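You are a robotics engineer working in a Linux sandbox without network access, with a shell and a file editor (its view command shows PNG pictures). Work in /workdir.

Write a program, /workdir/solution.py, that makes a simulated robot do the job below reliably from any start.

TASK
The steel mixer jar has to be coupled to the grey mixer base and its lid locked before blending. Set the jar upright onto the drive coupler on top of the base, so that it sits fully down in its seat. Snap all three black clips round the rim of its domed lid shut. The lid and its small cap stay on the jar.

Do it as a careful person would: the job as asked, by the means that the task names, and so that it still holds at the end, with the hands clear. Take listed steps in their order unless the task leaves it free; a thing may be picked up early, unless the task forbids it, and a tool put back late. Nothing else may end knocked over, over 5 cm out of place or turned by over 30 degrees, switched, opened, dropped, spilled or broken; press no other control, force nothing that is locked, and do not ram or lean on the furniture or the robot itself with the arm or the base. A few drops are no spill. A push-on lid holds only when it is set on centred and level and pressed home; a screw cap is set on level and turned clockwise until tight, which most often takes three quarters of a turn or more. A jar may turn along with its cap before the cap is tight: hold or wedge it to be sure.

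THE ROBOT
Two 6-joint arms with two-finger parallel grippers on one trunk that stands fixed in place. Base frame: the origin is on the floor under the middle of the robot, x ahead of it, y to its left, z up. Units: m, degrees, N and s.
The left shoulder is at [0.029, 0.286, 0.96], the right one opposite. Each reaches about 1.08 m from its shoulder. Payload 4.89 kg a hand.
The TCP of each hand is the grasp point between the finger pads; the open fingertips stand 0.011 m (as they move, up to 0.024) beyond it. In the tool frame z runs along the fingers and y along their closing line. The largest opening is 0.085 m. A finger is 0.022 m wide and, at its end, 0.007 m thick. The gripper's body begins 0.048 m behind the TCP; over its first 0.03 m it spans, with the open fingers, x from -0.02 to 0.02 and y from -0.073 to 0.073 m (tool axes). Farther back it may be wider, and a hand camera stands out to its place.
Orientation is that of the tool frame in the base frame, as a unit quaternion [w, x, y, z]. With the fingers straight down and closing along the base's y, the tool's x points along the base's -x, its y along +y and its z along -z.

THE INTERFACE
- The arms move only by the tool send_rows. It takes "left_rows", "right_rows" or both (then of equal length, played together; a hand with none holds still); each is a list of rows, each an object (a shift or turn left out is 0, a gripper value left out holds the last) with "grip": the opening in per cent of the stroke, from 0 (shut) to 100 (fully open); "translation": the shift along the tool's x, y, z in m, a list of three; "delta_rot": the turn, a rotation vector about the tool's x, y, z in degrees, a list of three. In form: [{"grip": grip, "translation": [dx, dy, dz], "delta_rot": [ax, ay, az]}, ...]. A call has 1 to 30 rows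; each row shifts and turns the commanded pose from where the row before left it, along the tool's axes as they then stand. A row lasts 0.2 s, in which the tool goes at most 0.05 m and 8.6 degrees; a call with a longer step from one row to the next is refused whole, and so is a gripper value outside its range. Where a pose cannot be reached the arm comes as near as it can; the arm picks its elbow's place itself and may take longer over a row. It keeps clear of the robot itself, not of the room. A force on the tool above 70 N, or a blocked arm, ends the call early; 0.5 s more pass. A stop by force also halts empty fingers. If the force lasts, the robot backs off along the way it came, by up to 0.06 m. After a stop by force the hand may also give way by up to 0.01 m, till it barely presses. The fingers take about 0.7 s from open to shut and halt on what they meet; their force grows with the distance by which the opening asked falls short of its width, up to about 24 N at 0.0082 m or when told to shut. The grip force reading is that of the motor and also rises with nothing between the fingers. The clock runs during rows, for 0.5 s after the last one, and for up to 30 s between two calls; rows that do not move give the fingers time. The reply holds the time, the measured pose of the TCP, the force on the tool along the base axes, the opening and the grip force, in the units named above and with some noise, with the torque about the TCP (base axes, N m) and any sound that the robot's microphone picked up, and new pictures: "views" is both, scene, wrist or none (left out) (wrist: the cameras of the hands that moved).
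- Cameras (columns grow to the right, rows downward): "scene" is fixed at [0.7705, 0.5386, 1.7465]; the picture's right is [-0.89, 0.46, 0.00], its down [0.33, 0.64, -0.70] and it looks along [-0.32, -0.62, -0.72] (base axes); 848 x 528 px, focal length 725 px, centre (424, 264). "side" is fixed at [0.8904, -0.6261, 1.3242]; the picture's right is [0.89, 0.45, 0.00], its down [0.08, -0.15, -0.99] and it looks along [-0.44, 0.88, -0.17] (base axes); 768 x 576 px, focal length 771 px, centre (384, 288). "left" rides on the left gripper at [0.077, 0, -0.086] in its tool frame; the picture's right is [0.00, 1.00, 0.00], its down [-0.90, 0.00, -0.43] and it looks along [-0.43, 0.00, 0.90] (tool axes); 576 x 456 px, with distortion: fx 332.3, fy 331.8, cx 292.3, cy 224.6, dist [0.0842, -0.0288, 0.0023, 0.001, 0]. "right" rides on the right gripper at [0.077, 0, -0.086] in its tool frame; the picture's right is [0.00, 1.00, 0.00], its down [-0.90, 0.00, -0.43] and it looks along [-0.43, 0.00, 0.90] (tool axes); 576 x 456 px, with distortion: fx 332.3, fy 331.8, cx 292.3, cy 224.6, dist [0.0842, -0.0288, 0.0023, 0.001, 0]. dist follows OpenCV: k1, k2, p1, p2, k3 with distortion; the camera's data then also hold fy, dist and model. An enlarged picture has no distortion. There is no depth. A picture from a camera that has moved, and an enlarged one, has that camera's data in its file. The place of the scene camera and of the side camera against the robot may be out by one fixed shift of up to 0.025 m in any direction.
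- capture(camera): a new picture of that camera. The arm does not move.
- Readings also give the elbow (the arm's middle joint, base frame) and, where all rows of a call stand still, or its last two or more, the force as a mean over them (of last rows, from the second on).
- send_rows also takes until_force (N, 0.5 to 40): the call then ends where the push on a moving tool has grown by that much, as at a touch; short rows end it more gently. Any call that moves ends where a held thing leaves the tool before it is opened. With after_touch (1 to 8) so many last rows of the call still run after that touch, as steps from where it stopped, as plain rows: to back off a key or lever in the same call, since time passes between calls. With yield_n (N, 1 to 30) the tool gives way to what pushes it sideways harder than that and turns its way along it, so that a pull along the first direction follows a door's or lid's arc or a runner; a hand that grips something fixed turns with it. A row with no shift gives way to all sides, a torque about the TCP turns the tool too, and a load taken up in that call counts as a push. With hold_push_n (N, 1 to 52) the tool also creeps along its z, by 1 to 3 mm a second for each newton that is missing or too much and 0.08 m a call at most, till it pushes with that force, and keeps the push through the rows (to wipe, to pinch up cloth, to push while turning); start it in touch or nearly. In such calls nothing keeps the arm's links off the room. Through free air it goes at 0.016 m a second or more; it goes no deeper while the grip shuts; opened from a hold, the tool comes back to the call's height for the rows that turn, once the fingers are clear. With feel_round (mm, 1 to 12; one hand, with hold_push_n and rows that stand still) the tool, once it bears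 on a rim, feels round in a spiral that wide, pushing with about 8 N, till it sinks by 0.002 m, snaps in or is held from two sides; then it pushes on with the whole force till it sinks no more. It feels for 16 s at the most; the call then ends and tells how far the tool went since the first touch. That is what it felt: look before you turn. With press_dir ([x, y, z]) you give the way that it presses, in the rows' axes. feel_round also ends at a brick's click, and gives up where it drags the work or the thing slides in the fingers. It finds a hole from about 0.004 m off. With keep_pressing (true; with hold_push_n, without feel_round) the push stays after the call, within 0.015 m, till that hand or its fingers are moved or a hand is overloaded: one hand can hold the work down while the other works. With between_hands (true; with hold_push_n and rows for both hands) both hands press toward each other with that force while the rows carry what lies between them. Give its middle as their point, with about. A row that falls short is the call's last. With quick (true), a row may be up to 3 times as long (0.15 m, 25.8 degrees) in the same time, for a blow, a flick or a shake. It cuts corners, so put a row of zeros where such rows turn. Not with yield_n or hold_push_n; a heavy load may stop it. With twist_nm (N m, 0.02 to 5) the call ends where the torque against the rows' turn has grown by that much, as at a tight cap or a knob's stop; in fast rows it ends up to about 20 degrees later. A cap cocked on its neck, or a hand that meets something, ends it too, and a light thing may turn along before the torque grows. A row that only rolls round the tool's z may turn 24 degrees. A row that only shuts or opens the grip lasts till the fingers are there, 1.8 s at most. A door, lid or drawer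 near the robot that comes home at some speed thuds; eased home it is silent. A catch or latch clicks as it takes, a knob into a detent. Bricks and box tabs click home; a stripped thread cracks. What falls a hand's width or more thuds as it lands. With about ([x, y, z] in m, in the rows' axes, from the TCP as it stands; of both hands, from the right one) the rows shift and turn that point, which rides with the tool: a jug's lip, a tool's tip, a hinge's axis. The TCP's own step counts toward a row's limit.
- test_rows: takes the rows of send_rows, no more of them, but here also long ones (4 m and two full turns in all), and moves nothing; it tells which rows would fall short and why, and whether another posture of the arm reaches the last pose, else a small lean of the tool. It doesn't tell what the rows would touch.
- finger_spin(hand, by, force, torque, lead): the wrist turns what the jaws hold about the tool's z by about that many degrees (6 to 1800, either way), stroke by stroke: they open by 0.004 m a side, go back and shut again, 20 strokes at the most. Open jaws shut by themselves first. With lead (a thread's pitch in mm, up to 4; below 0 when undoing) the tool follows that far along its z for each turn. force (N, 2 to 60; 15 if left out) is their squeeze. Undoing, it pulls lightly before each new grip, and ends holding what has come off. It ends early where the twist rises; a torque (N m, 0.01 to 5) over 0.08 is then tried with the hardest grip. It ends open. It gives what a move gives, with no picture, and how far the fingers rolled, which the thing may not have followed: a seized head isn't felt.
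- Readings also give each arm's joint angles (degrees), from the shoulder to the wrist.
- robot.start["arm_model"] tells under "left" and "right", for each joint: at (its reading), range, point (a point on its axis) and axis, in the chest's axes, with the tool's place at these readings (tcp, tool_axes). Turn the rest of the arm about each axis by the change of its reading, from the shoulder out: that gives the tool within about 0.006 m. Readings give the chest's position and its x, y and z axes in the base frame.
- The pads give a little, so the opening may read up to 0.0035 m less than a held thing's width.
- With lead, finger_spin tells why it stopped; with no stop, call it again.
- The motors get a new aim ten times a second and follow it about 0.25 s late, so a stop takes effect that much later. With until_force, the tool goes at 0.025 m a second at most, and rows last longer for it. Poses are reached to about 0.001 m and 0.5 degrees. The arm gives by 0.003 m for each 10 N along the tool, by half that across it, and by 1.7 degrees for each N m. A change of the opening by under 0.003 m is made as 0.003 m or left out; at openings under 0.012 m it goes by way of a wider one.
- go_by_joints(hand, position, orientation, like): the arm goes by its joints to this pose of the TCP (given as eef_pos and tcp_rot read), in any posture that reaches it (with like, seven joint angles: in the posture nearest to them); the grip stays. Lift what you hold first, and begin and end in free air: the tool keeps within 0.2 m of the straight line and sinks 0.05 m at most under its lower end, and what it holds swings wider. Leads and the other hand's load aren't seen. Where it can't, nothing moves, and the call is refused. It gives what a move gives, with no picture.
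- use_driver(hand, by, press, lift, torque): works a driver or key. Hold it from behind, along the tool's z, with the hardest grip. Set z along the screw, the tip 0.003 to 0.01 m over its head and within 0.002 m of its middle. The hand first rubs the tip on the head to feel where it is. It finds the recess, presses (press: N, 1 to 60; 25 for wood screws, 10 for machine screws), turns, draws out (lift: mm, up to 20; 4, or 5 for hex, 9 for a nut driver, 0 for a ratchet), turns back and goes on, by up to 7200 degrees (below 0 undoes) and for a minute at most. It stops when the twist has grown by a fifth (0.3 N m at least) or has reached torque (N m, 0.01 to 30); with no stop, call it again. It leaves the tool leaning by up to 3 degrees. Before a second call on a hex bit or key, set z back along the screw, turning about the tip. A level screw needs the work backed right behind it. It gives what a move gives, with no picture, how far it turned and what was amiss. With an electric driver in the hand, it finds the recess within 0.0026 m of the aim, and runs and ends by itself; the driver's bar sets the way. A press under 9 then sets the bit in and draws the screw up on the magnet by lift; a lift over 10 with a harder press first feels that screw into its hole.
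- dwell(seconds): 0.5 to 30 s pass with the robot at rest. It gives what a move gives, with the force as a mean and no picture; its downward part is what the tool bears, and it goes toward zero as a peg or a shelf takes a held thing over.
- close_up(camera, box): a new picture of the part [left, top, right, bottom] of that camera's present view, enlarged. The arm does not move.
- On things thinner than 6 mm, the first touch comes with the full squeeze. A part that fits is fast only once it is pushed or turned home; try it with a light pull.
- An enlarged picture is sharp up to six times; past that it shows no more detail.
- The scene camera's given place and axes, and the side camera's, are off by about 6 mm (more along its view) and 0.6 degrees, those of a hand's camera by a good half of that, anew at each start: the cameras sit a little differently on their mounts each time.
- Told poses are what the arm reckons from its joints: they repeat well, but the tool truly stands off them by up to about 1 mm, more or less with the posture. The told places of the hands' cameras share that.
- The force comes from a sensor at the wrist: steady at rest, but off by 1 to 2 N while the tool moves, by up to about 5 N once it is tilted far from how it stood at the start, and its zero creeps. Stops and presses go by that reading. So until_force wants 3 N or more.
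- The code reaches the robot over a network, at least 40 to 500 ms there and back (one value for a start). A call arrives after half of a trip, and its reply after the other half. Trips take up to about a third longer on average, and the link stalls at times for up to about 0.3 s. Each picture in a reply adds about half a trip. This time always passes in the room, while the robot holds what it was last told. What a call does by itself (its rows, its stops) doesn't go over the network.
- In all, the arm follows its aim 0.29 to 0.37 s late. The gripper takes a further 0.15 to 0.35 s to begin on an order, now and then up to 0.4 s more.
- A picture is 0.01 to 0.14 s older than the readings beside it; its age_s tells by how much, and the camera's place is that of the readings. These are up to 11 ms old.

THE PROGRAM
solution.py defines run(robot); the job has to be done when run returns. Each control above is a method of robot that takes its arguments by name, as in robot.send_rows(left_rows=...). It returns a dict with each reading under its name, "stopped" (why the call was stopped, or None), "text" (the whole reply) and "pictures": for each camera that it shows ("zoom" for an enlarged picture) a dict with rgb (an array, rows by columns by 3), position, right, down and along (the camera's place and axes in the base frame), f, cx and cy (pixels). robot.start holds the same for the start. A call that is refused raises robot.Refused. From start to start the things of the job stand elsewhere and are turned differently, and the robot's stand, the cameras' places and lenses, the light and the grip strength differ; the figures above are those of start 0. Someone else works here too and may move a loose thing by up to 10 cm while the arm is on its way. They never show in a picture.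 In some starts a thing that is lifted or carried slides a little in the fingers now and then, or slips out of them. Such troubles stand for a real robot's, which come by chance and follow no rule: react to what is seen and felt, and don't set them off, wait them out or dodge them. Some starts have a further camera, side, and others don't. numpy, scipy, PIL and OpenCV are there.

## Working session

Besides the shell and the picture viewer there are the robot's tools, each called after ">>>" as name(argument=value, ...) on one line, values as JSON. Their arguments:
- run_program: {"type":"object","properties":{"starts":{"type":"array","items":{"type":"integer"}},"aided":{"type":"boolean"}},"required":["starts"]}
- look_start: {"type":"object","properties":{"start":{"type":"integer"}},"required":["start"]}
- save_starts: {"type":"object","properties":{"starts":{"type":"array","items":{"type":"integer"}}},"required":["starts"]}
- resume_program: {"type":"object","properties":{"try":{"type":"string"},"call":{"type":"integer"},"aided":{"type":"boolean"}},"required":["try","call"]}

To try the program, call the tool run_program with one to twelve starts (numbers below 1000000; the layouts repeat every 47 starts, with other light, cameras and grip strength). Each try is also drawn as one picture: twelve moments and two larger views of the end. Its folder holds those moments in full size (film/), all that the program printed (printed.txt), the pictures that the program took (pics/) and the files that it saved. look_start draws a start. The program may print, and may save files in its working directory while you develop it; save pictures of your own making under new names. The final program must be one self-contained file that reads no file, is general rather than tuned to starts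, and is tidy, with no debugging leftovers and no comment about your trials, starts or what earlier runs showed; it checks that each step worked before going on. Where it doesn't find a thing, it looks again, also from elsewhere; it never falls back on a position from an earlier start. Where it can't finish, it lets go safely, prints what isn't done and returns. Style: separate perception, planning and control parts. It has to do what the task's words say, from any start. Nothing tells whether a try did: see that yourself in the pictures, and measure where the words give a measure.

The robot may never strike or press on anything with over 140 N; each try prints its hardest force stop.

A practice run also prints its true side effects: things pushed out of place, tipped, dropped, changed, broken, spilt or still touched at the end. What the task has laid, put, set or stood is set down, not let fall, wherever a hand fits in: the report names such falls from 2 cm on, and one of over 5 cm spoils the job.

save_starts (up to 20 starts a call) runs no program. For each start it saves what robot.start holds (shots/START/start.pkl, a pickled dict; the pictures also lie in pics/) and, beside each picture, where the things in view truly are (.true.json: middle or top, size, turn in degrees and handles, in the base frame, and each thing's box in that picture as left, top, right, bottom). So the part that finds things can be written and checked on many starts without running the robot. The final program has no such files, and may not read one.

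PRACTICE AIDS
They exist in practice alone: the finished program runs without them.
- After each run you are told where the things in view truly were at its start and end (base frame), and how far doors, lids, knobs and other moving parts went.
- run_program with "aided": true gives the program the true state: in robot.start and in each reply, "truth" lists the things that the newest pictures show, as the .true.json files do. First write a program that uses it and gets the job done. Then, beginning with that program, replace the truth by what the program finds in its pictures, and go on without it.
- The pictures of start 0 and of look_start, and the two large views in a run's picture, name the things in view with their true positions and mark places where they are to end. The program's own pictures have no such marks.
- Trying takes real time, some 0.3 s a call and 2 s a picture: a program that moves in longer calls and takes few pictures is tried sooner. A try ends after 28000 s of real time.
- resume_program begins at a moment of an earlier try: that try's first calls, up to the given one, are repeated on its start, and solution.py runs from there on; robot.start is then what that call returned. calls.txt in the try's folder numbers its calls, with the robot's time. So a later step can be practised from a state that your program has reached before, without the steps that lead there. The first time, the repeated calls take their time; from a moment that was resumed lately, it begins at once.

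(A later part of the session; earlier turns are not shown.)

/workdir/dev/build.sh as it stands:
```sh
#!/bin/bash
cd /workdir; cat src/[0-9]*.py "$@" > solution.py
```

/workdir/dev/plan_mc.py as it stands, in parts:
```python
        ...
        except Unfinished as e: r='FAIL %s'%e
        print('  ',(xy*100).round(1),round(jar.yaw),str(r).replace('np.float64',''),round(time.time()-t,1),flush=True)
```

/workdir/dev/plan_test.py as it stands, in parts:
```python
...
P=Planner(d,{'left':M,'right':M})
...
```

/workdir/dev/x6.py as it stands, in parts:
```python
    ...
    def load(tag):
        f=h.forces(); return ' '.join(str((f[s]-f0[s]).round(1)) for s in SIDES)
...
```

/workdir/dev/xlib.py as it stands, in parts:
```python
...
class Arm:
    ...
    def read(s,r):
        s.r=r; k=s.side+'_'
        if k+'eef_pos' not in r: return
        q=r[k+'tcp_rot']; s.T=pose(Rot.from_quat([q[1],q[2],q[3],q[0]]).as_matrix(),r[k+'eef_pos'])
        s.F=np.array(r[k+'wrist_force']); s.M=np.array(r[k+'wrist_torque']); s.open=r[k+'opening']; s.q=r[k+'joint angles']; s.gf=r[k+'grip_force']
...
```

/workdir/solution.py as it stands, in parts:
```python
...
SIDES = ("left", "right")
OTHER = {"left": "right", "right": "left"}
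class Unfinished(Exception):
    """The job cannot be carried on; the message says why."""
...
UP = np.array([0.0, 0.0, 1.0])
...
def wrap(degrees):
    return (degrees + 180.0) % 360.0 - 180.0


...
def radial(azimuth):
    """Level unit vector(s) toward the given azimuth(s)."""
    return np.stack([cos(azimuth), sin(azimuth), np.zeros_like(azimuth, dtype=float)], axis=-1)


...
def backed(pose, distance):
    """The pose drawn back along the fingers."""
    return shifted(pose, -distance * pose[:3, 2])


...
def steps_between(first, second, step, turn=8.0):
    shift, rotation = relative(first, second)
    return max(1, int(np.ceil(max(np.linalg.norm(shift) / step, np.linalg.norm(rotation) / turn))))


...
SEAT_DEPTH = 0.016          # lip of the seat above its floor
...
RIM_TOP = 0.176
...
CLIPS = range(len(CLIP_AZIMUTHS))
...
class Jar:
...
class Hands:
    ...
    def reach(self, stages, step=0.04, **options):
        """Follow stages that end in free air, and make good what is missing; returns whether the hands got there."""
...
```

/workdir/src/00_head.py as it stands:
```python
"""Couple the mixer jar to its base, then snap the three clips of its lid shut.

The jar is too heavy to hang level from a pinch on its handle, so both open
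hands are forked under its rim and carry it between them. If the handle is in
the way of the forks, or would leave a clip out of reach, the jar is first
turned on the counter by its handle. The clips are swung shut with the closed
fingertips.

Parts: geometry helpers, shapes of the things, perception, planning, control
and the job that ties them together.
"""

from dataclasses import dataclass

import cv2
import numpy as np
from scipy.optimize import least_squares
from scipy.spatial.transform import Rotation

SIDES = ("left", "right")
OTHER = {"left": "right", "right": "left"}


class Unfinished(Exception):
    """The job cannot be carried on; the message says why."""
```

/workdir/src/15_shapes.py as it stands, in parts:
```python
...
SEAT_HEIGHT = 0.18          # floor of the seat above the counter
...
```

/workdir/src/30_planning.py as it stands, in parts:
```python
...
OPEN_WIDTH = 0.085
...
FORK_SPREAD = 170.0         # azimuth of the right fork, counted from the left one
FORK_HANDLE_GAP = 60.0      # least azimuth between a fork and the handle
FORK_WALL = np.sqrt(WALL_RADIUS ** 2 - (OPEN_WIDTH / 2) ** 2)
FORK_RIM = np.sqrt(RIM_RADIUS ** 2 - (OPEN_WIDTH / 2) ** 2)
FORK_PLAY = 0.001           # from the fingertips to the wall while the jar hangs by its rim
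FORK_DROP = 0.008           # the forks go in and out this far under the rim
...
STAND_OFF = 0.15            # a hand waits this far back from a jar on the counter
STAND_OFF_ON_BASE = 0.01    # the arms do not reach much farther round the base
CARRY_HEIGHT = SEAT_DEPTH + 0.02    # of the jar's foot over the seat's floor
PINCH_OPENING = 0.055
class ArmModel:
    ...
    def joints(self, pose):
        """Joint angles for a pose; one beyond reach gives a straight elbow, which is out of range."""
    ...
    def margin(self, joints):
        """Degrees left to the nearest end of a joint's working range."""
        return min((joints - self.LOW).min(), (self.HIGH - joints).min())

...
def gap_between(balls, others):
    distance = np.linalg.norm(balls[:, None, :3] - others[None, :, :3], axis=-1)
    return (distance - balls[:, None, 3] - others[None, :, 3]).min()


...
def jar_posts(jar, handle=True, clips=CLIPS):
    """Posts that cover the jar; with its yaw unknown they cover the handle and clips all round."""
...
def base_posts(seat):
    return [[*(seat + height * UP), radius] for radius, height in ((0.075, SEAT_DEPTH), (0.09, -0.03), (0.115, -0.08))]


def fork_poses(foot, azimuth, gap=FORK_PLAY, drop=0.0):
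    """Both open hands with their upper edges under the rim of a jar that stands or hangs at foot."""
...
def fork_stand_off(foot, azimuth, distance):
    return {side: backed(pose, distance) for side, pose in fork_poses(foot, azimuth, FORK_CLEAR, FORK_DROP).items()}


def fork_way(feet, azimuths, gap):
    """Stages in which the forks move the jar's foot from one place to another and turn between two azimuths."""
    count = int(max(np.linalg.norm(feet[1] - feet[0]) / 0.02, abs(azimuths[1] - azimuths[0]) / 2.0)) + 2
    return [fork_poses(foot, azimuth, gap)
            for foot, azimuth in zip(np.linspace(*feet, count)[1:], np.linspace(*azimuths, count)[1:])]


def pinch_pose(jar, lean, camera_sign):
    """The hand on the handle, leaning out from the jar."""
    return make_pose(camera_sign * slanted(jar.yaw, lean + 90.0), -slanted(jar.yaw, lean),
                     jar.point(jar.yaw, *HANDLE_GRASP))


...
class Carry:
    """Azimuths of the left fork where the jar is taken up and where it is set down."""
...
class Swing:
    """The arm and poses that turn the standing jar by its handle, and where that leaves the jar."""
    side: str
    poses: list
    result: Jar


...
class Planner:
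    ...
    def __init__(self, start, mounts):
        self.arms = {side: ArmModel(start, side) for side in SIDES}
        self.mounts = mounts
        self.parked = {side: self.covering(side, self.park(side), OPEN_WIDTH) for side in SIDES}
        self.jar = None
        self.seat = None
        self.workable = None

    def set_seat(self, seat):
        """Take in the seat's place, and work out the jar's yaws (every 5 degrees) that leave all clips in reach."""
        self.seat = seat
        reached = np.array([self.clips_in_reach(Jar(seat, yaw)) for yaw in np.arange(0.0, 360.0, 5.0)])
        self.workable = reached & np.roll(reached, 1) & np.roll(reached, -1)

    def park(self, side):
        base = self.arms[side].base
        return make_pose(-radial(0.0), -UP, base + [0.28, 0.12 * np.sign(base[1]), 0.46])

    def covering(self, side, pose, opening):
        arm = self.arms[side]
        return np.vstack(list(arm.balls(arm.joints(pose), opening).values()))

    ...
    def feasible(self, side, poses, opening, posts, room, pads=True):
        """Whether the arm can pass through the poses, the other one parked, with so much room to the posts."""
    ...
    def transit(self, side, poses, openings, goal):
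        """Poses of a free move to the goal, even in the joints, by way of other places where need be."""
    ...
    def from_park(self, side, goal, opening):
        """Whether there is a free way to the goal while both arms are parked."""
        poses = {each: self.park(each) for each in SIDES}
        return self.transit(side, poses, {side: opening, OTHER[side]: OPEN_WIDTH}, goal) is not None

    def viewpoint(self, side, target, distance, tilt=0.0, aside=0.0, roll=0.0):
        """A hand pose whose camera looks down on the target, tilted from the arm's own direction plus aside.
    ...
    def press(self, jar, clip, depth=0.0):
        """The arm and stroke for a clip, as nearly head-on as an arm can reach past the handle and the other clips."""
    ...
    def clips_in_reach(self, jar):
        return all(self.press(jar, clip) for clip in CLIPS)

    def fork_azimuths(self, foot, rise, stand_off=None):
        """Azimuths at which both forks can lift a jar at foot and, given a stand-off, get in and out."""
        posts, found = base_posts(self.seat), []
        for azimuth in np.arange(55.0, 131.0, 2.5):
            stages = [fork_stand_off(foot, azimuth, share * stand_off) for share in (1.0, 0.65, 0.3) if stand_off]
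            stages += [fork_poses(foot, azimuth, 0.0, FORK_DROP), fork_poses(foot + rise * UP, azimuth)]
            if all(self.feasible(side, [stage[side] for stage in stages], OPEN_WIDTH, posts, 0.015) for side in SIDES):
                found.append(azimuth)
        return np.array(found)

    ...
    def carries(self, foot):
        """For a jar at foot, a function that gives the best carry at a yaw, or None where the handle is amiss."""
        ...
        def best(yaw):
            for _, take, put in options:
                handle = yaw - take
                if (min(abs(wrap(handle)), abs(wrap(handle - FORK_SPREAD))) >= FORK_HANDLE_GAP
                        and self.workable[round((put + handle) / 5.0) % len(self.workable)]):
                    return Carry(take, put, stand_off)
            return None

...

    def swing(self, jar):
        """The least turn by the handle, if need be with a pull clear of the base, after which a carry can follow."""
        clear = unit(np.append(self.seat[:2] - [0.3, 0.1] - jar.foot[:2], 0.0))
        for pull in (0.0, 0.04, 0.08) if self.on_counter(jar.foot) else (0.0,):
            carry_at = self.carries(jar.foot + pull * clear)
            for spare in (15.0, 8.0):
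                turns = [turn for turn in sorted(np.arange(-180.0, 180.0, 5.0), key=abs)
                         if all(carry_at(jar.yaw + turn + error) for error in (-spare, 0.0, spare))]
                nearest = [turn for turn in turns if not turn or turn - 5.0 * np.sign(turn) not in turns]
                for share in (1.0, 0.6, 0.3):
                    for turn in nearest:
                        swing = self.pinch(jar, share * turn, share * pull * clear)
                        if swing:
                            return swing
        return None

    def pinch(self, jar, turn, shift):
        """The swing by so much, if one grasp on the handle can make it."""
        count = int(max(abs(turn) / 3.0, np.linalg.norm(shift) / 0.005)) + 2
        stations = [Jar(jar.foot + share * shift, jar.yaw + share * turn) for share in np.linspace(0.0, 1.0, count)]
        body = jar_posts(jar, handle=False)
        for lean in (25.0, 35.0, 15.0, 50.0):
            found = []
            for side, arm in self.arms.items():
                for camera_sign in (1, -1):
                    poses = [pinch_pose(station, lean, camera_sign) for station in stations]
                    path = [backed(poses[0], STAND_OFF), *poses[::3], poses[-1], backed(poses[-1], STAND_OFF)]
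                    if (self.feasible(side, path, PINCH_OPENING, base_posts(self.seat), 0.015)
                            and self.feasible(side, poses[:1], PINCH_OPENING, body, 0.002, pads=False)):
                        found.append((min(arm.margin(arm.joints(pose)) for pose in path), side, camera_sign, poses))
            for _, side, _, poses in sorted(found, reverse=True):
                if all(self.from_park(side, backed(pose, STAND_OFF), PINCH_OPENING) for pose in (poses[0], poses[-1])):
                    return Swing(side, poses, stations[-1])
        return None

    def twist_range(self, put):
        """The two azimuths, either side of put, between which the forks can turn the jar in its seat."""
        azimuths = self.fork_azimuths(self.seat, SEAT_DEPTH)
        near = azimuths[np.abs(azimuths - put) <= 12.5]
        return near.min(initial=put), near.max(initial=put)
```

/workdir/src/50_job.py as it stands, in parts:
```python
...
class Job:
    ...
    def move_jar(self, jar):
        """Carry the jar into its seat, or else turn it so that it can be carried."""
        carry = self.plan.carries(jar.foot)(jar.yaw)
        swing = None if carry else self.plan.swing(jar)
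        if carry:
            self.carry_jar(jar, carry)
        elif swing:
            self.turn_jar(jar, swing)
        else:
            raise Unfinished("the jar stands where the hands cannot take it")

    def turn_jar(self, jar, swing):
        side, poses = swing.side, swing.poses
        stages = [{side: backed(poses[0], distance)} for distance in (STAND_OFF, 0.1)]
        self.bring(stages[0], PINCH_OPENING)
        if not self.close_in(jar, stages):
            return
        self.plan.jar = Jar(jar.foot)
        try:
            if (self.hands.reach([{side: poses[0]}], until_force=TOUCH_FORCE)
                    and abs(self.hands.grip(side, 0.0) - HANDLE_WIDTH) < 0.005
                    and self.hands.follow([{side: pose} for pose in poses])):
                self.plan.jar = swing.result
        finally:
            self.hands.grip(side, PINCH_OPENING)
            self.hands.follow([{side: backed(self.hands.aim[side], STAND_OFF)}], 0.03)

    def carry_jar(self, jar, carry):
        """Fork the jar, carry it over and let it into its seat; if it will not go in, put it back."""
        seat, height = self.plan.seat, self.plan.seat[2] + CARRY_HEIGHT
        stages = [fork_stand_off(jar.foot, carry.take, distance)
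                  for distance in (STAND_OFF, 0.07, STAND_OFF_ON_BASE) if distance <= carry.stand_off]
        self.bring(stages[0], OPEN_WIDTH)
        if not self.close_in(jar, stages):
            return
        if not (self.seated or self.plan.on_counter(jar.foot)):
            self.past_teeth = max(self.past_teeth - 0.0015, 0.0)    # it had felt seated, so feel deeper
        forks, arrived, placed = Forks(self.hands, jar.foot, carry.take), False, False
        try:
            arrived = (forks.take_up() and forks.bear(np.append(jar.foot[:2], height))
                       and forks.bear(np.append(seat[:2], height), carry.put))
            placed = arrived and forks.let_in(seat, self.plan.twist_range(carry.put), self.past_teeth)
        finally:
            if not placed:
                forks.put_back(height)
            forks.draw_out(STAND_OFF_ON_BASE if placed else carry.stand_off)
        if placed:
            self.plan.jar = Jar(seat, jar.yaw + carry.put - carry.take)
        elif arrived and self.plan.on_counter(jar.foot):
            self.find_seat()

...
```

```bash
cd /workdir && python3 - <<'EOF'
p='src/30_planning.py'; s=open(p).read()
old=s[s.index("        self.workable = None"):s.index("    def park(self, side):")]
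new='''        self.awkward_yaws = None

    def set_seat(self, seat):
        """Take in the seat's place, and work out the yaws at which a jar in it would have a clip out of reach."""
        self.seat = seat
        yaws = np.arange(0.0, 360.0, 5.0)
        self.awkward_yaws = yaws[[not self.clips_in_reach(Jar(seat, yaw)) for yaw in yaws]]

    def workable(self, yaw):
        """Whether the seated jar has all clips in reach at this yaw, with some to spare."""
        return np.all(np.abs(wrap(self.awkward_yaws - yaw)) >= 10.0)

'''
s=s.replace(old,new)
s=s.replace("and self.workable[round((put + handle) / 5.0) % len(self.workable)]):","and self.workable(put + handle)):")
old=s[s.index("    def twist_range(self, put):"):]
new='''    def twist_range(self, put, yaw):
        """The azimuths, either side of put, from and to which the forks can turn the jar in its seat.

        The jar creeps on the forks in the direction of that turn, so it leads to where there is yaw to spare.
        """
        azimuths = self.fork_azimuths(self.seat, SEAT_DEPTH)
        near = azimuths[np.abs(azimuths - put) <= 12.5]
        low, high = near.min(initial=put), near.max(initial=put)
        return (low, high) if self.workable(yaw + 12.5) else (high, low)

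'''
print(repr(old[-30:]))
s=s.replace(old,new)
open(p,'w').write(s)
p='src/50_job.py'; s=open(p).read()
s=s.replace("""        seat, height = self.plan.seat, self.plan.seat[2] + CARRY_HEIGHT
""","""        seat, height, yaw = self.plan.seat, self.plan.seat[2] + CARRY_HEIGHT, jar.yaw + carry.put - carry.take
""").replace("self.plan.twist_range(carry.put)","self.plan.twist_range(carry.put, yaw)").replace("Jar(seat, jar.yaw + carry.put - carry.take)","Jar(seat, yaw)")
open(p,'w').write(s)
EOF
bash dev/build.sh; diff dev/final_candidate_1.py solution.py
cat > dev/mc3.py <<'EOF'
import sys
from plan_test import *
rng=np.random.default_rng(int(sys.argv[1]))
def after(seat,put,yaw):
    pose=dict(fork_stand_off(seat,put,STAND_OFF_ON_BASE)); op={s:OPEN_WIDTH for s in SIDES}
    def go(side,goal,tag):
        if goal is None: raise Unfinished('no goal '+tag)
        if P.transit(side,pose,op,goal) is None: raise Unfinished('no path '+tag)
        pose[side]=goal
    def bring(side,goal,o,tag):
        if steps_between(pose[OTHER[side]],P.park(OTHER[side]),0.01)>1: go(OTHER[side],P.park(OTHER[side]),'park before '+tag)
        op[side]=o; go(side,goal,tag)
    P.jar=Jar(seat+rng.normal(0,0.0012,3),yaw)
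    bring('left',P.viewpoint('left',seat+RIM_TOP*UP,0.3),OPEN_WIDTH,'seated view')
    for i in CLIPS:
        pr=P.press(P.jar,i)
        if pr is None: raise Unfinished('no press %d'%i)
        bring(pr[0],pr[1][0],0.0,'press%d'%i); pose[pr[0]]=pr[1][-1]
    bring('left',P.viewpoint('left',seat+RIM_TOP*UP,0.3),OPEN_WIDTH,'last view'); go('left',P.park('left'),'end')
seats=[(x,y) for x in (0.8,0.75,0.7) for y in (0.2,0.15,0.1)][int(sys.argv[1])%2::2]
for x,y in seats:
    seat=np.array([x,y,1.08])+rng.normal(0,0.001,3); P.jar=None; P.set_seat(seat); puts=P.fork_azimuths(seat,CARRY_HEIGHT,STAND_OFF_ON_BASE); n=0; t=time.time(); ys=set()
    for yaw in np.arange(-180,180,2.5)+rng.uniform(0,2.5):
        ok=[p for p in puts if min(abs(wrap(yaw-p)),abs(wrap(yaw-p-FORK_SPREAD)))>=FORK_HANDLE_GAP and P.workable(yaw)]
        if not ok: continue
        ys.add(round(yaw))
        for put in {ok[0],ok[len(ok)//2],ok[-1]}:
            a,b=P.twist_range(put,yaw)
            for dev in (rng.choice([-2,2]),np.sign(b-a)*rng.uniform(5,16)):
                n+=1
                try: after(seat,put,yaw+dev)
                except Unfinished as e: print('  FAIL',(x,y),put,round(yaw,1),round(dev,1),e,flush=True)
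    print((x,y),n,sorted(ys),round(time.time()-t),flush=True)
EOF
cd dev; (timeout 560 python3 mc3.py 0 > o1.txt 2>&1 & timeout 560 python3 mc3.py 1 > o2.txt 2>&1; wait); cat o1.txt o2.txt
```

```text
'l=put), near.max(initial=put)\n'
571c571
<         self.workable = None
---
>         self.awkward_yaws = None
574c574
<         """Take in the seat's place, and work out the jar's yaws (every 5 degrees) that leave all clips in reach."""
---
>         """Take in the seat's place, and work out the yaws at which a jar in it would have a clip out of reach."""
576,580c576,581
<         seated = Jar(seat, 0.0)
<         posts = jar_posts(seated, handle=False, clips=())
<         reached = np.array([self.press(seated, azimuth, posts) is not None for azimuth in np.arange(0.0, 360.0, 5.0)])
<         reached = reached & np.roll(reached, 1) & np.roll(reached, -1)
<         self.workable = np.all([np.roll(reached, -round(clip / 5.0)) for clip in CLIP_AZIMUTHS], axis=0)
---
>         yaws = np.arange(0.0, 360.0, 5.0)
>         self.awkward_yaws = yaws[[not self.clips_in_reach(Jar(seat, yaw)) for yaw in yaws]]
> 
>     def workable(self, yaw):
>         """Whether the seated jar has all clips in reach at this yaw, with some to spare."""
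>         return np.all(np.abs(wrap(self.awkward_yaws - yaw)) >= 10.0)
671,672c672,675
<     def press(self, jar, azimuth, posts, depth=0.0):
<         """The arm and stroke for the clip at this azimuth, as nearly head-on as an arm can reach."""
---
>     def press(self, jar, clip, depth=0.0):
>         """The arm and stroke for a clip, as nearly head-on as an arm can reach past the handle and the other clips."""
>         azimuth = jar.yaw + CLIP_AZIMUTHS[clip]
>         posts = jar_posts(jar, clips=[other for other in CLIPS if other != clip])
688,690c691,692
<     def press_clip(self, jar, clip, depth=0.0):
<         others = [index for index in CLIPS if index != clip]
<         return self.press(jar, jar.yaw + CLIP_AZIMUTHS[clip], jar_posts(jar, clips=others), depth)
---
>     def clips_in_reach(self, jar):
>         return all(self.press(jar, clip) for clip in CLIPS)
717c719
<                         and self.workable[round((put + handle) / 5.0) % len(self.workable)]):
---
>                         and self.workable(put + handle)):
758,759c760,764
<     def twist_range(self, put):
<         """The two azimuths, either side of put, between which the forks can turn the jar in its seat."""
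---
>     def twist_range(self, put, yaw):
>         """The azimuths, either side of put, from and to which the forks can turn the jar in its seat.
> 
>         The jar creeps on the forks in the direction of that turn, so it leads to where there is yaw to spare.
>         """
762c767,769
<         return near.min(initial=put), near.max(initial=put)
---
>         low, high = near.min(initial=put), near.max(initial=put)
>         return (low, high) if self.workable(yaw + 12.5) else (high, low)
> 
969c976
<             if not (self.seated and all(self.plan.press_clip(jar, clip) for clip in CLIPS)):
---
>             if not (self.seated and self.plan.clips_in_reach(jar)):
1120c1127
<         seat, height = self.plan.seat, self.plan.seat[2] + CARRY_HEIGHT
---
>         seat, height, yaw = self.plan.seat, self.plan.seat[2] + CARRY_HEIGHT, jar.yaw + carry.put - carry.take
1132c1139
<             placed = arrived and forks.let_in(seat, self.plan.twist_range(carry.put), self.past_teeth)
---
>             placed = arrived and forks.let_in(seat, self.plan.twist_range(carry.put, yaw), self.past_teeth)
1138c1145
<             self.plan.jar = Jar(seat, jar.yaw + carry.put - carry.take)
---
>             self.plan.jar = Jar(seat, yaw)
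1160c1167
<         press = self.plan.press_clip(jar, clip, depth)
---
>         press = self.plan.press(jar, clip, depth)
(0.8, 0.2) 78 [5, 8, 10, 13, 15, 18, 20, 23, 25, 28, 30, 33, 150, 153] 55
(0.8, 0.1) 138 [2, 5, 7, 10, 12, 15, 17, 20, 22, 25, 27, 30, 32, 35, 37, 40, 147, 150, 152, 155, 157, 160, 162, 165] 94
(0.75, 0.15) 196 [-3, -1, 2, 4, 7, 9, 12, 14, 17, 19, 22, 24, 27, 29, 32, 34, 37, 39, 42, 44, 47, 49, 142, 144, 147, 149, 152, 154, 157, 159, 162, 164, 167, 169] 118
(0.7, 0.2) 232 [-4, -1, 1, 4, 6, 9, 11, 14, 16, 19, 21, 24, 26, 29, 31, 34, 36, 39, 41, 44, 46, 49, 51, 54, 136, 139, 141, 144, 146, 149, 151, 154, 156, 159, 161, 164, 166, 169, 171, 174] 140
(0.8, 0.15) 96 [7, 10, 12, 15, 17, 20, 22, 25, 27, 30, 32, 35, 150, 152, 155, 157, 160] 65
(0.75, 0.2) 156 [1, 3, 6, 8, 11, 13, 16, 18, 21, 23, 26, 28, 31, 33, 36, 38, 41, 43, 143, 146, 148, 151, 153, 156, 158, 161, 163] 103
(0.75, 0.1) 208 [-4, -1, 1, 4, 6, 9, 11, 14, 16, 19, 21, 24, 26, 29, 31, 34, 36, 39, 41, 44, 46, 49, 141, 144, 146, 149, 151, 154, 156, 159, 161, 164, 166, 169, 171, 174] 127
(0.7, 0.15) 264 [-10, -7, -5, -2, 0, 3, 5, 8, 10, 13, 15, 18, 20, 23, 25, 28, 30, 33, 35, 38, 40, 43, 45, 48, 50, 53, 55, 133, 135, 138, 140, 143, 145, 148, 150, 153, 155, 158, 160, 163, 165, 168, 170, 173, 175, 178] 166
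```

```bash
cd /workdir && python3 - <<'EOF'
p='src/30_planning.py'; s=open(p).read().rstrip('\n')+'\n'; open(p,'w').write(s)
EOF
bash dev/build.sh; grep -n -B4 -A1 '^# ----' solution.py | grep -n -A3 'high, low'; python3 - <<'EOF'
import glob,json,numpy as np
rows=[]
for f in sorted(glob.glob('/workdir/shots/*/pics/000_scene.true.json')):
    t=json.load(open(f)); t=t if isinstance(t,list) else t.get('things',t)
    l=[x for x in t if x['name']=='domed lid']; s=[x for x in t if x['name']=='mixer jar seat']
    if l and s: rows.append((*s[0]['top'][:2],*l[0]['centre'][:2]))
r=np.array(rows); print(len(r)); 
for sx in (0.7,0.75,0.8):
    q=r[np.abs(r[:,0]-sx)<0.01]; print(sx,len(q),q[:,2].min(),q[:,2].max(),q[:,3].min(),q[:,3].max())
print((r[:,0]-r[:,2]).min(),(r[:,0]-r[:,2]).max(),(r[:,1]-r[:,3]).min(),(r[:,1]-r[:,3]).max())
EOF
cat > dev/mc4.py <<'EOF'
import sys
from plan_test import *
rng=np.random.default_rng(int(sys.argv[1])); N=int(sys.argv[2]); SHIFT=float(sys.argv[3])
def sim(seat,jar):
    pose={s:P.park(s) for s in SIDES}; op={s:OPEN_WIDTH for s in SIDES}; log=[]
    def go(side,goal,tag):
        if goal is None: raise Unfinished('no goal '+tag)
        if P.transit(side,pose,op,goal) is None: raise Unfinished('no path '+tag)
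        pose[side]=goal
    def bring(side,goal,o,tag):
        if steps_between(pose[OTHER[side]],P.park(OTHER[side]),0.01)>1: go(OTHER[side],P.park(OTHER[side]),'park before '+tag)
        op[side]=o; go(side,goal,tag)
    P.jar=jar
    for k in range(6):
        bring('left',P.viewpoint('left',P.jar.foot+RIM_TOP*UP,0.3),OPEN_WIDTH,'view')
        c=P.carries(P.jar.foot)(P.jar.yaw)
        if c: break
        sw=P.swing(P.jar)
        if sw is None: raise Unfinished('no swing '+str(log))
        log.append('%s%d/%d'%(sw.side[0],sw.result.yaw-P.jar.yaw,1000*np.linalg.norm(sw.result.foot-P.jar.foot)))
        bring(sw.side,backed(sw.poses[0],STAND_OFF),PINCH_OPENING,'pinch'); pose[sw.side]=backed(sw.poses[-1],STAND_OFF)
        P.jar=Jar(sw.result.foot+np.append(rng.normal(0,0.002,2),0),sw.result.yaw+rng.normal(0,1.5))
    else: raise Unfinished('loop '+str(log))
    st=fork_stand_off(P.jar.foot,c.take,c.stand_off); op.update({s:OPEN_WIDTH for s in SIDES})
    for s in SIDES: go(s,st[s],'fork'+s)
    high=seat+CARRY_HEIGHT*UP
    way=fork_way((np.append(P.jar.foot[:2],high[2]),high),(c.take,c.put),FORK_PLAY)
    m=min(P.arms[s].margin(P.arms[s].joints(w[s])) for w in way for s in SIDES)
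    if m<0: raise Unfinished('margin%d'%m)
    return log
seats=[(x,y) for x in (0.8,0.75,0.7) for y in (0.2,0.15,0.1)][int(sys.argv[1])%2::2]
for x,y in seats:
    seat=np.array([x,y,1.08])+rng.normal(0,0.001,3); P.jar=None; P.set_seat(seat); n=0; t=time.time(); cnt=[0]*7
    while n<N:
        xy=np.array([seat[0]-rng.uniform(0.225,0.345),rng.uniform(-0.26,0.21)])
        if SHIFT: xy+=rng.uniform(0.04,0.1)*radial(rng.uniform(0,360))[:2]
        if xy[0]<seat[0]-0.37 or np.linalg.norm(xy-seat[:2])<0.19: continue
        jar=Jar(np.array([*xy,0.9]),rng.uniform(-180,180)); n+=1
        try: cnt[len(sim(P.seat,jar))]+=1
        except Unfinished as e: print('  FAIL',(x,y),(xy*100).round(1),round(jar.yaw),e,flush=True)
    print((x,y),n,cnt,round(time.time()-t),flush=True)
EOF
cd dev; (timeout 570 python3 mc4.py 0 60 0 > o1.txt 2>&1 & timeout 570 python3 mc4.py 1 75 0 > o2.txt 2>&1; wait); cat o1.txt o2.txt
```

```text
38:768-        return (low, high) if self.workable(yaw + 12.5) else (high, low)
39-769-
40-770-
41-771:# ---------------------------------------------------------------------------
31
0.7 9 0.362 0.439 -0.179 0.142
0.75 11 0.434 0.502 -0.217 0.193
0.8 11 0.471 0.547 -0.245 0.122
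0.248 0.33799999999999997 -0.021999999999999992 0.395
(0.8, 0.2) 60 [25, 35, 0, 0, 0, 0, 0] 45
(0.8, 0.1) 60 [27, 33, 0, 0, 0, 0, 0] 49
(0.75, 0.15) 60 [28, 32, 0, 0, 0, 0, 0] 48
  FAIL (0.7, 0.2) [ 39.7 -25.4] -122 no swing []
(0.7, 0.2) 60 [20, 39, 0, 0, 0, 0, 0] 64
(0.7, 0.1) 60 [27, 33, 0, 0, 0, 0, 0] 50
  FAIL (0.8, 0.15) [54.1  9.2] -21 no swing []
(0.8, 0.15) 75 [27, 47, 0, 0, 0, 0, 0] 65
(0.75, 0.2) 75 [23, 52, 0, 0, 0, 0, 0] 68
(0.75, 0.1) 75 [35, 40, 0, 0, 0, 0, 0] 60
(0.7, 0.15) 75 [31, 44, 0, 0, 0, 0, 0] 63
```

```bash
cd /workdir/dev; (timeout 570 python3 mc4.py 2 70 1 > o1.txt 2>&1 & timeout 570 python3 mc4.py 3 85 1 > o2.txt 2>&1; wait); cat o1.txt o2.txt
```

```text
  FAIL (0.8, 0.2) [59.6  4.9] -32 no swing []
  FAIL (0.8, 0.2) [ 44.9 -30. ] -133 no swing []
  FAIL (0.8, 0.2) [60.5  6.4] -33 no swing []
(0.8, 0.2) 70 [27, 39, 0, 1, 0, 0, 0] 70
  FAIL (0.8, 0.1) [53.4 11.6] -29 no swing []
(0.8, 0.1) 70 [28, 41, 0, 0, 0, 0, 0] 65
  FAIL (0.75, 0.15) [51.9 16.6] -35 no swing []
(0.75, 0.15) 70 [41, 27, 1, 0, 0, 0, 0] 58
(0.7, 0.2) 70 [23, 47, 0, 0, 0, 0, 0] 73
  FAIL (0.7, 0.1) [ 34.1 -25.5] -113 no swing []
(0.7, 0.1) 70 [27, 42, 0, 0, 0, 0, 0] 72
  FAIL (0.8, 0.15) [59.  12.3] -31 no swing []
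  FAIL (0.8, 0.15) [60.2 16.8] -60 no swing []
  FAIL (0.8, 0.15) [57.9 22.1] -35 no swing []
  FAIL (0.8, 0.15) [60.8 -3.5] -28 no swing []
(0.8, 0.15) 85 [33, 48, 0, 0, 0, 0, 0] 85
(0.75, 0.2) 85 [33, 52, 0, 0, 0, 0, 0] 78
  FAIL (0.75, 0.1) [52.2 17.1] -36 no swing []
(0.75, 0.1) 85 [36, 48, 0, 0, 0, 0, 0] 77
  FAIL (0.7, 0.15) [48.4  1.1] 57 no swing []
(0.7, 0.15) 85 [35, 49, 0, 0, 0, 0, 0] 83
```

```bash
cd /workdir && python3 - <<'EOF'
p='src/30_planning.py'; s=open(p).read()
old=s[s.index("    def fork_azimuths("):s.index("    def swing(self, jar):")]
new='''    def forks_fit(self, stages):
        posts = base_posts(self.seat)
        return all(self.feasible(side, [stage[side] for stage in stages], OPEN_WIDTH, posts, 0.015) for side in SIDES)

    def fork_azimuths(self, foot, rise, stand_off=None, leeway=0.0):
        """Azimuths at which both forks can lift a jar at foot and, given a stand-off, get in and out."""
        found = []
        for azimuth in np.arange(55.0 - leeway, 131.0 + leeway, 2.5):
            stages = [fork_stand_off(foot, azimuth, share * stand_off) for share in (1.0, 0.65, 0.3) if stand_off]
            stages += [fork_poses(foot, azimuth, 0.0, FORK_DROP), fork_poses(foot + rise * UP, azimuth)]
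            if self.forks_fit(stages):
                found.append(azimuth)
        return np.array(found)

    def on_counter(self, foot):
        return foot[2] < self.seat[2] - SEAT_HEIGHT / 2

    def carries(self, foot, leeway=0.0):
        """For a jar at foot, a function that gives the best carry at a yaw, or None where the handle is amiss.

        With leeway, the forks may come from so much farther round the jar, and turn more on the way.
        """
        stand_off = STAND_OFF if self.on_counter(foot) else STAND_OFF_ON_BASE
        over_seat = self.seat + CARRY_HEIGHT * UP
        lifted = np.append(foot[:2], over_seat[2])
        takes = self.fork_azimuths(foot, lifted[2] - foot[2], stand_off, leeway)
        puts = self.fork_azimuths(self.seat, CARRY_HEIGHT, STAND_OFF_ON_BASE)
        options = sorted((abs(take - put) + abs(take - takes.mean()) + 2 * abs(put - puts.mean()), take, put)
                         for take in takes for put in puts if abs(take - put) <= 25.0 + 2 * leeway)

        def best(yaw):
            for _, take, put in options:
                handle = yaw - take
                if (min(abs(wrap(handle)), abs(wrap(handle - FORK_SPREAD))) >= FORK_HANDLE_GAP
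                        and self.workable(put + handle)
                        and self.forks_fit(fork_way((lifted, over_seat), (take, put), FORK_PLAY)[::4])):
                    return Carry(take, put, stand_off)
            return None

        return best

'''
s=s.replace(old,new)
s=s.replace("FORK_WALL = ","FORK_LEEWAY = 25.0          # how much farther round the forks may come from where nothing else will do\nFORK_WALL = ",1)
open(p,'w').write(s)
p='src/50_job.py'; s=open(p).read()
old=s[s.index("        if carry:\n            self.carry_jar(jar, carry)"):s.index("        else:\n            raise Unfinished(\"the jar stands where")]
s=s.replace(old,'''        if swing:
            self.turn_jar(jar, swing)
        elif carry := carry or self.plan.carries(jar.foot, FORK_LEEWAY)(jar.yaw):
            self.carry_jar(jar, carry)
''')
open(p,'w').write(s)
p='dev/mc4.py'; s=open(p).read()
s=s.replace("        if sw is None: raise Unfinished('no swing '+str(log))\n","""        if sw is None:
            c=P.carries(P.jar.foot,FORK_LEEWAY)(P.jar.yaw)
            if c is None: raise Unfinished('no swing '+str(log))
            way=fork_way((np.append(P.jar.foot[:2],1.116),seat+CARRY_HEIGHT*UP),(c.take,c.put),FORK_PLAY)+[fork_poses(P.jar.foot,c.take),fork_stand_off(P.jar.foot,c.take,0.15)]
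            print('  wide',(P.jar.foot[:2]*100).round(1),round(P.jar.yaw),c.take,c.put,log,'arm gap %.3f'%min(gap_between(*[P.covering(s,w[s],OPEN_WIDTH) for s in SIDES]) for w in way)); break
""")
open(p,'w').write(s)
EOF
bash dev/build.sh; cd dev; (timeout 570 python3 mc4.py 2 70 1 > o1.txt 2>&1 & timeout 570 python3 mc4.py 3 85 1 > o2.txt 2>&1; wait); cat o1.txt o2.txt
```

```text
  FAIL (0.8, 0.2) [59.6  4.9] -32 no swing []
  FAIL (0.8, 0.2) [ 44.9 -30. ] -133 no swing []
  FAIL (0.8, 0.2) [60.5  6.4] -33 no swing []
(0.8, 0.2) 70 [27, 39, 0, 1, 0, 0, 0] 82
  wide [53.4 11.6] -29 67.5 97.5 [] arm gap 0.103
(0.8, 0.1) 70 [29, 41, 0, 0, 0, 0, 0] 74
  wide [51.9 16.6] -35 70.0 102.5 [] arm gap 0.103
(0.75, 0.15) 70 [42, 27, 1, 0, 0, 0, 0] 65
(0.7, 0.2) 70 [23, 47, 0, 0, 0, 0, 0] 86
  FAIL (0.7, 0.1) [ 34.1 -25.5] -113 no swing []
(0.7, 0.1) 70 [27, 42, 0, 0, 0, 0, 0] 86
  wide [59.  12.3] -31 65.0 102.5 [] arm gap 0.103
  FAIL (0.8, 0.15) [60.2 16.8] -60 no swing []
  FAIL (0.8, 0.15) [57.9 22.1] -35 no swing []
  FAIL (0.8, 0.15) [60.8 -3.5] -28 no swing []
(0.8, 0.15) 85 [34, 48, 0, 0, 0, 0, 0] 101
(0.75, 0.2) 85 [33, 52, 0, 0, 0, 0, 0] 92
  wide [52.2 17.1] -36 70.0 102.5 [] arm gap 0.103
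(0.75, 0.1) 85 [37, 48, 0, 0, 0, 0, 0] 91
  FAIL (0.7, 0.15) [48.4  1.1] 57 no swing []
(0.7, 0.15) 85 [35, 49, 0, 0, 0, 0, 0] 99
```

```bash
cd /workdir/dev; cat > t31.py <<'EOF'
from plan_test import *
cases=[((0.8,0.2),(59.6,4.9),-32),((0.8,0.2),(44.9,-30),-133),((0.8,0.2),(60.5,6.4),-33),((0.8,0.15),(54.1,9.2),-21),((0.8,0.15),(60.2,16.8),-60),((0.8,0.15),(57.9,22.1),-35),((0.8,0.15),(60.8,-3.5),-28),((0.7,0.1),(34.1,-25.5),-113),((0.7,0.2),(39.7,-25.4),-122),((0.7,0.15),(48.4,1.1),57)]
last=None
for seat,xy,yaw in cases:
    if seat!=last: P.jar=None; P.set_seat(np.array([*seat,1.08])); last=seat
    jar=P.jar=Jar(np.array([xy[0]/100,xy[1]/100,0.9]),float(yaw))
    t=P.fork_azimuths(jar.foot,0.216,STAND_OFF,50.)
    ok=[a for a in t if min(abs(wrap(yaw-a)),abs(wrap(yaw-a-170)))>=60]
    print(seat,xy,yaw,'takes',t[[0,-1]] if len(t) else None,'handle ok',(ok[0],ok[-1]) if ok else None,'wide',P.carries(jar.foot,25.)(yaw))
    body=jar_posts(jar,handle=False)
    for lean in (5.,10.,15.,25.,35.,50.):
        r=[]
        for side in SIDES:
            for cs in (1,-1):
                p=pinch_pose(jar,lean,cs)
                r.append(''.join(k if v else '.' for k,v in (('j',P.arms[side].margin(P.arms[side].joints(p))>0),('g',P.feasible(side,[p],PINCH_OPENING,base_posts(P.seat),0.015)),('s',P.feasible(side,[backed(p,STAND_OFF)],PINCH_OPENING,base_posts(P.seat),0.015)),('b',P.feasible(side,[p],PINCH_OPENING,body,0.002,pads=False)))))
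        print('      ',lean,r)
EOF
python3 t31.py | sed 's/np.float64//g'
```

```text
(0.8, 0.2) (59.6, 4.9) -32 takes [ 80.  132.5] handle ok ((80.0), (97.5)) wide None
       5.0 ['....', 'jg..', 'jgs.', 'jgs.']
       10.0 ['....', 'jg..', 'jg..', 'jg..']
       15.0 ['....', 'jg..', 'jg.b', 'jg..']
       25.0 ['....', '....', 'jg.b', 'jg.b']
       35.0 ['....', '....', 'jg.b', 'jg.b']
       50.0 ['....', '....', 'jg.b', 'jg.b']
(0.8, 0.2) (44.9, -30) -133 takes [ 60.  107.5] handle ok None wide None
       5.0 ['....', '....', 'jgs.', 'jgs.']
       10.0 ['....', '....', 'jgs.', 'jgs.']
       15.0 ['....', '....', 'jg.b', 'jg..']
       25.0 ['....', '....', 'j...', 'j...']
       35.0 ['....', '....', 'j...', 'j...']
       50.0 ['....', '....', 'j.s.', 'j.s.']
(0.8, 0.2) (60.5, 6.4) -33 takes [ 82.5 130. ] handle ok ((82.5), (95.0)) wide None
       5.0 ['....', 'jg..', 'jg..', 'jg..']
       10.0 ['....', 'jg..', 'jg..', 'jg..']
       15.0 ['....', 'jg..', 'jg.b', 'jg..']
       25.0 ['....', '....', 'jg.b', 'jg.b']
       35.0 ['....', '....', 'jg.b', 'jg.b']
       50.0 ['....', '....', '....', '....']
(0.8, 0.15) (54.1, 9.2) -21 takes [ 65. 120.] handle ok ((65.0), (107.5)) wide Carry(take=(70.0), put=(97.5), stand_off=0.15)
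       5.0 ['....', 'jgs.', 'jgs.', 'jgs.']
       10.0 ['....', 'jgs.', 'jg..', 'jg..']
       15.0 ['....', 'jg..', 'jg.b', 'jg..']
       25.0 ['....', 'jg.b', 'jg.b', 'jg.b']
       35.0 ['....', 'jg.b', 'jg.b', 'jg.b']
       50.0 ['....', '....', '....', '....']
(0.8, 0.15) (60.2, 16.8) -60 takes [ 67.5 117.5] handle ok ((67.5), (70.0)) wide None
       5.0 ['j.s.', 'j.s.', 'j.s.', 'j.s.']
       10.0 ['j.s.', 'j.s.', 'j.s.', 'j.s.']
       15.0 ['j..b', 'j...', 'j.sb', 'j.s.']
       25.0 ['j..b', 'j..b', 'j.sb', 'j.sb']
       35.0 ['j..b', 'j..b', 'j.sb', 'j.sb']
       50.0 ['....', '....', 'j.sb', 'j.sb']
(0.8, 0.15) (57.9, 22.1) -35 takes [ 72.5 122.5] handle ok ((72.5), (95.0)) wide None
       5.0 ['j.s.', 'j.s.', 'j...', 'j...']
       10.0 ['j.s.', 'j.s.', 'j...', 'j...']
       15.0 ['j.sb', 'j.s.', 'j..b', 'j...']
       25.0 ['j..b', 'j..b', '....', '....']
       35.0 ['j..b', 'j..b', '....', '....']
       50.0 ['....', '....', '....', '....']
(0.8, 0.15) (60.8, -3.5) -28 takes [ 85.  132.5] handle ok ((85.0), (100.0)) wide None
       5.0 ['....', 'jg..', 'jgs.', 'jgs.']
       10.0 ['....', '....', 'jgs.', 'jgs.']
       15.0 ['....', '....', 'jg.b', 'jg..']
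       25.0 ['....', '....', 'jg.b', 'jg.b']
       35.0 ['....', '....', 'jg.b', 'jg.b']
       50.0 ['....', '....', '....', '....']
(0.7, 0.1) (34.1, -25.5) -113 takes [ 85. 105.] handle ok None wide None
       5.0 ['j...', 'j...', 'jgs.', 'jgs.']
       10.0 ['j...', 'j...', 'jg..', 'jg..']
       15.0 ['....', '....', 'j...', 'j...']
       25.0 ['....', '....', 'j...', 'j...']
       35.0 ['....', '....', 'j.s.', 'j.s.']
       50.0 ['....', '....', 'j.s.', 'j.s.']
(0.7, 0.2) (39.7, -25.4) -122 takes [ 72.5 107.5] handle ok None wide None
       5.0 ['jg..', 'jg..', 'jgs.', 'jgs.']
       10.0 ['jg..', 'jg..', 'jgs.', 'jgs.']
       15.0 ['j...', 'j...', 'jg.b', 'jg..']
       25.0 ['....', '....', 'j...', 'j...']
       35.0 ['....', '....', 'j...', 'j...']
       50.0 ['....', '....', 'j.s.', 'j.s.']
(0.7, 0.15) (48.4, 1.1) 57 takes [ 77.5 110. ] handle ok None wide None
       5.0 ['jgs.', 'jgs.', 'jgs.', 'jgs.']
       10.0 ['jgs.', 'jgs.', 'jg..', 'jg..']
       15.0 ['j.sb', 'jgs.', 'j..b', 'jg..']
       25.0 ['j.sb', 'j.sb', 'j..b', 'j..b']
       35.0 ['j.sb', 'j.sb', '....', '....']
       50.0 ['j.sb', 'j.sb', '....', '....']
```

```bash
cd /workdir && cp -r src /tmp/src_leeway && python3 - <<'EOF'
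p='src/30_planning.py'; s=open(p).read()
old=s[s.index("    def pinch(self, jar, turn, shift):"):s.index("    def twist_range(")]
new='''    def pinch(self, jar, turn, shift):
        """The swing by so much, if one grasp on the handle can make it."""
        count = int(max(abs(turn) / 3.0, np.linalg.norm(shift) / 0.005)) + 2
        stations = [Jar(jar.foot + share * shift, jar.yaw + share * turn) for share in np.linspace(0.0, 1.0, count)]
        body = jar_posts(jar, handle=False)
        for stand_off, lean in product((STAND_OFF, STAND_OFF / 2), (25.0, 35.0, 15.0, 50.0)):
            found = []
            for (side, arm), camera_sign in product(self.arms.items(), (1, -1)):
                poses = [pinch_pose(station, lean, camera_sign) for station in stations]
                path = [backed(poses[0], stand_off), *poses[::3], poses[-1], backed(poses[-1], stand_off)]
                if (self.feasible(side, path, PINCH_OPENING, base_posts(self.seat), 0.015)
                        and self.feasible(side, poses[:1], PINCH_OPENING, body, 0.002, pads=False)):
                    found.append((min(arm.margin(arm.joints(pose)) for pose in path), side, camera_sign, poses))
            for _, side, _, poses in sorted(found, reverse=True):
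                if all(self.from_park(side, backed(pose, stand_off), PINCH_OPENING) for pose in (poses[0], poses[-1])):
                    return Swing(side, poses, stand_off, stations[-1])
        return None

'''
s=s.replace(old,new)
s=s.replace("    poses: list\n    result: Jar","    poses: list\n    stand_off: float\n    result: Jar")
open(p,'w').write(s)
p='src/00_head.py'; s=open(p).read()
s=s.replace("from dataclasses import dataclass\n","from dataclasses import dataclass\nfrom itertools import product\n")
open(p,'w').write(s)
p='src/50_job.py'; s=open(p).read()
s=s.replace("stages = [{side: backed(poses[0], distance)} for distance in (STAND_OFF, 0.1)]","stages = [{side: backed(poses[0], distance)} for distance in (STAND_OFF, 0.1, STAND_OFF / 2)]")
open(p,'w').write(s)
p='dev/mc4.py'; s=open(p).read()
s=s.replace("backed(sw.poses[0],STAND_OFF)","backed(sw.poses[0],sw.stand_off)").replace("backed(sw.poses[-1],STAND_OFF)","backed(sw.poses[-1],sw.stand_off)").replace("        log.append('%s%d/%d'","        if sw.stand_off<0.1: print('  short',(P.jar.foot[:2]*100).round(1),round(P.jar.yaw),sw.side,round(sw.result.yaw-P.jar.yaw))\n        log.append('%s%d/%d'")
open(p,'w').write(s)
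EOF
cd dev; (timeout 570 python3 mc4.py 2 70 1 > o1.txt 2>&1 & timeout 570 python3 mc4.py 3 85 1 > o2.txt 2>&1; wait); cat o1.txt o2.txt
```

```text
  short [48.3 12. ] -55 left 55
  short [58.6 -8.7] -71 right 70
  short [59.6  4.9] -32 right -165
  short [ 54.2 -13.9] -71 right 70
  short [60.5  6.4] -33 right -165
(0.8, 0.2) 70 [26, 44, 0, 0, 0, 0, 0] 77
  short [53.6 11.6] -29 right -160
  short [47.8  9.5] -83 left 75
(0.8, 0.1) 70 [32, 38, 0, 0, 0, 0, 0] 70
  wide [52.  16.6] -35 70.0 102.5 [] arm gap 0.103
(0.75, 0.15) 70 [43, 26, 1, 0, 0, 0, 0] 67
  short [33.1  1.9] -131 right -50
(0.7, 0.2) 70 [21, 49, 0, 0, 0, 0, 0] 84
  FAIL (0.7, 0.1) [ 34.1 -25.5] -113 no swing []
(0.7, 0.1) 70 [30, 38, 1, 0, 0, 0, 0] 83
  short [50.9  6.3] -45 right 45
  short [ 61.3 -28.3] -95 right 90
  wide [59.  12.3] -31 65.0 102.5 [] arm gap 0.103
  FAIL (0.8, 0.15) [60.2 16.8] -60 no swing []
  short [ 58.4 -27.8] -58 right 55
  FAIL (0.8, 0.15) [57.9 22.1] -35 no swing []
  short [57.4 -6.2] -48 right 45
  short [52.7 -2.3] -30 right 30
  short [60.8 -3.5] -28 right -165
(0.8, 0.15) 85 [33, 50, 0, 0, 0, 0, 0] 106
  short [53.6 -3.7] -50 right 45
(0.75, 0.2) 85 [33, 52, 0, 0, 0, 0, 0] 93
  wide [52.2 17.1] -36 70.0 102.5 [] arm gap 0.103
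(0.75, 0.1) 85 [37, 48, 0, 0, 0, 0, 0] 90
  FAIL (0.7, 0.15) [48.4  1.1] 57 no swing []
(0.7, 0.15) 85 [35, 49, 0, 0, 0, 0, 0] 96
```

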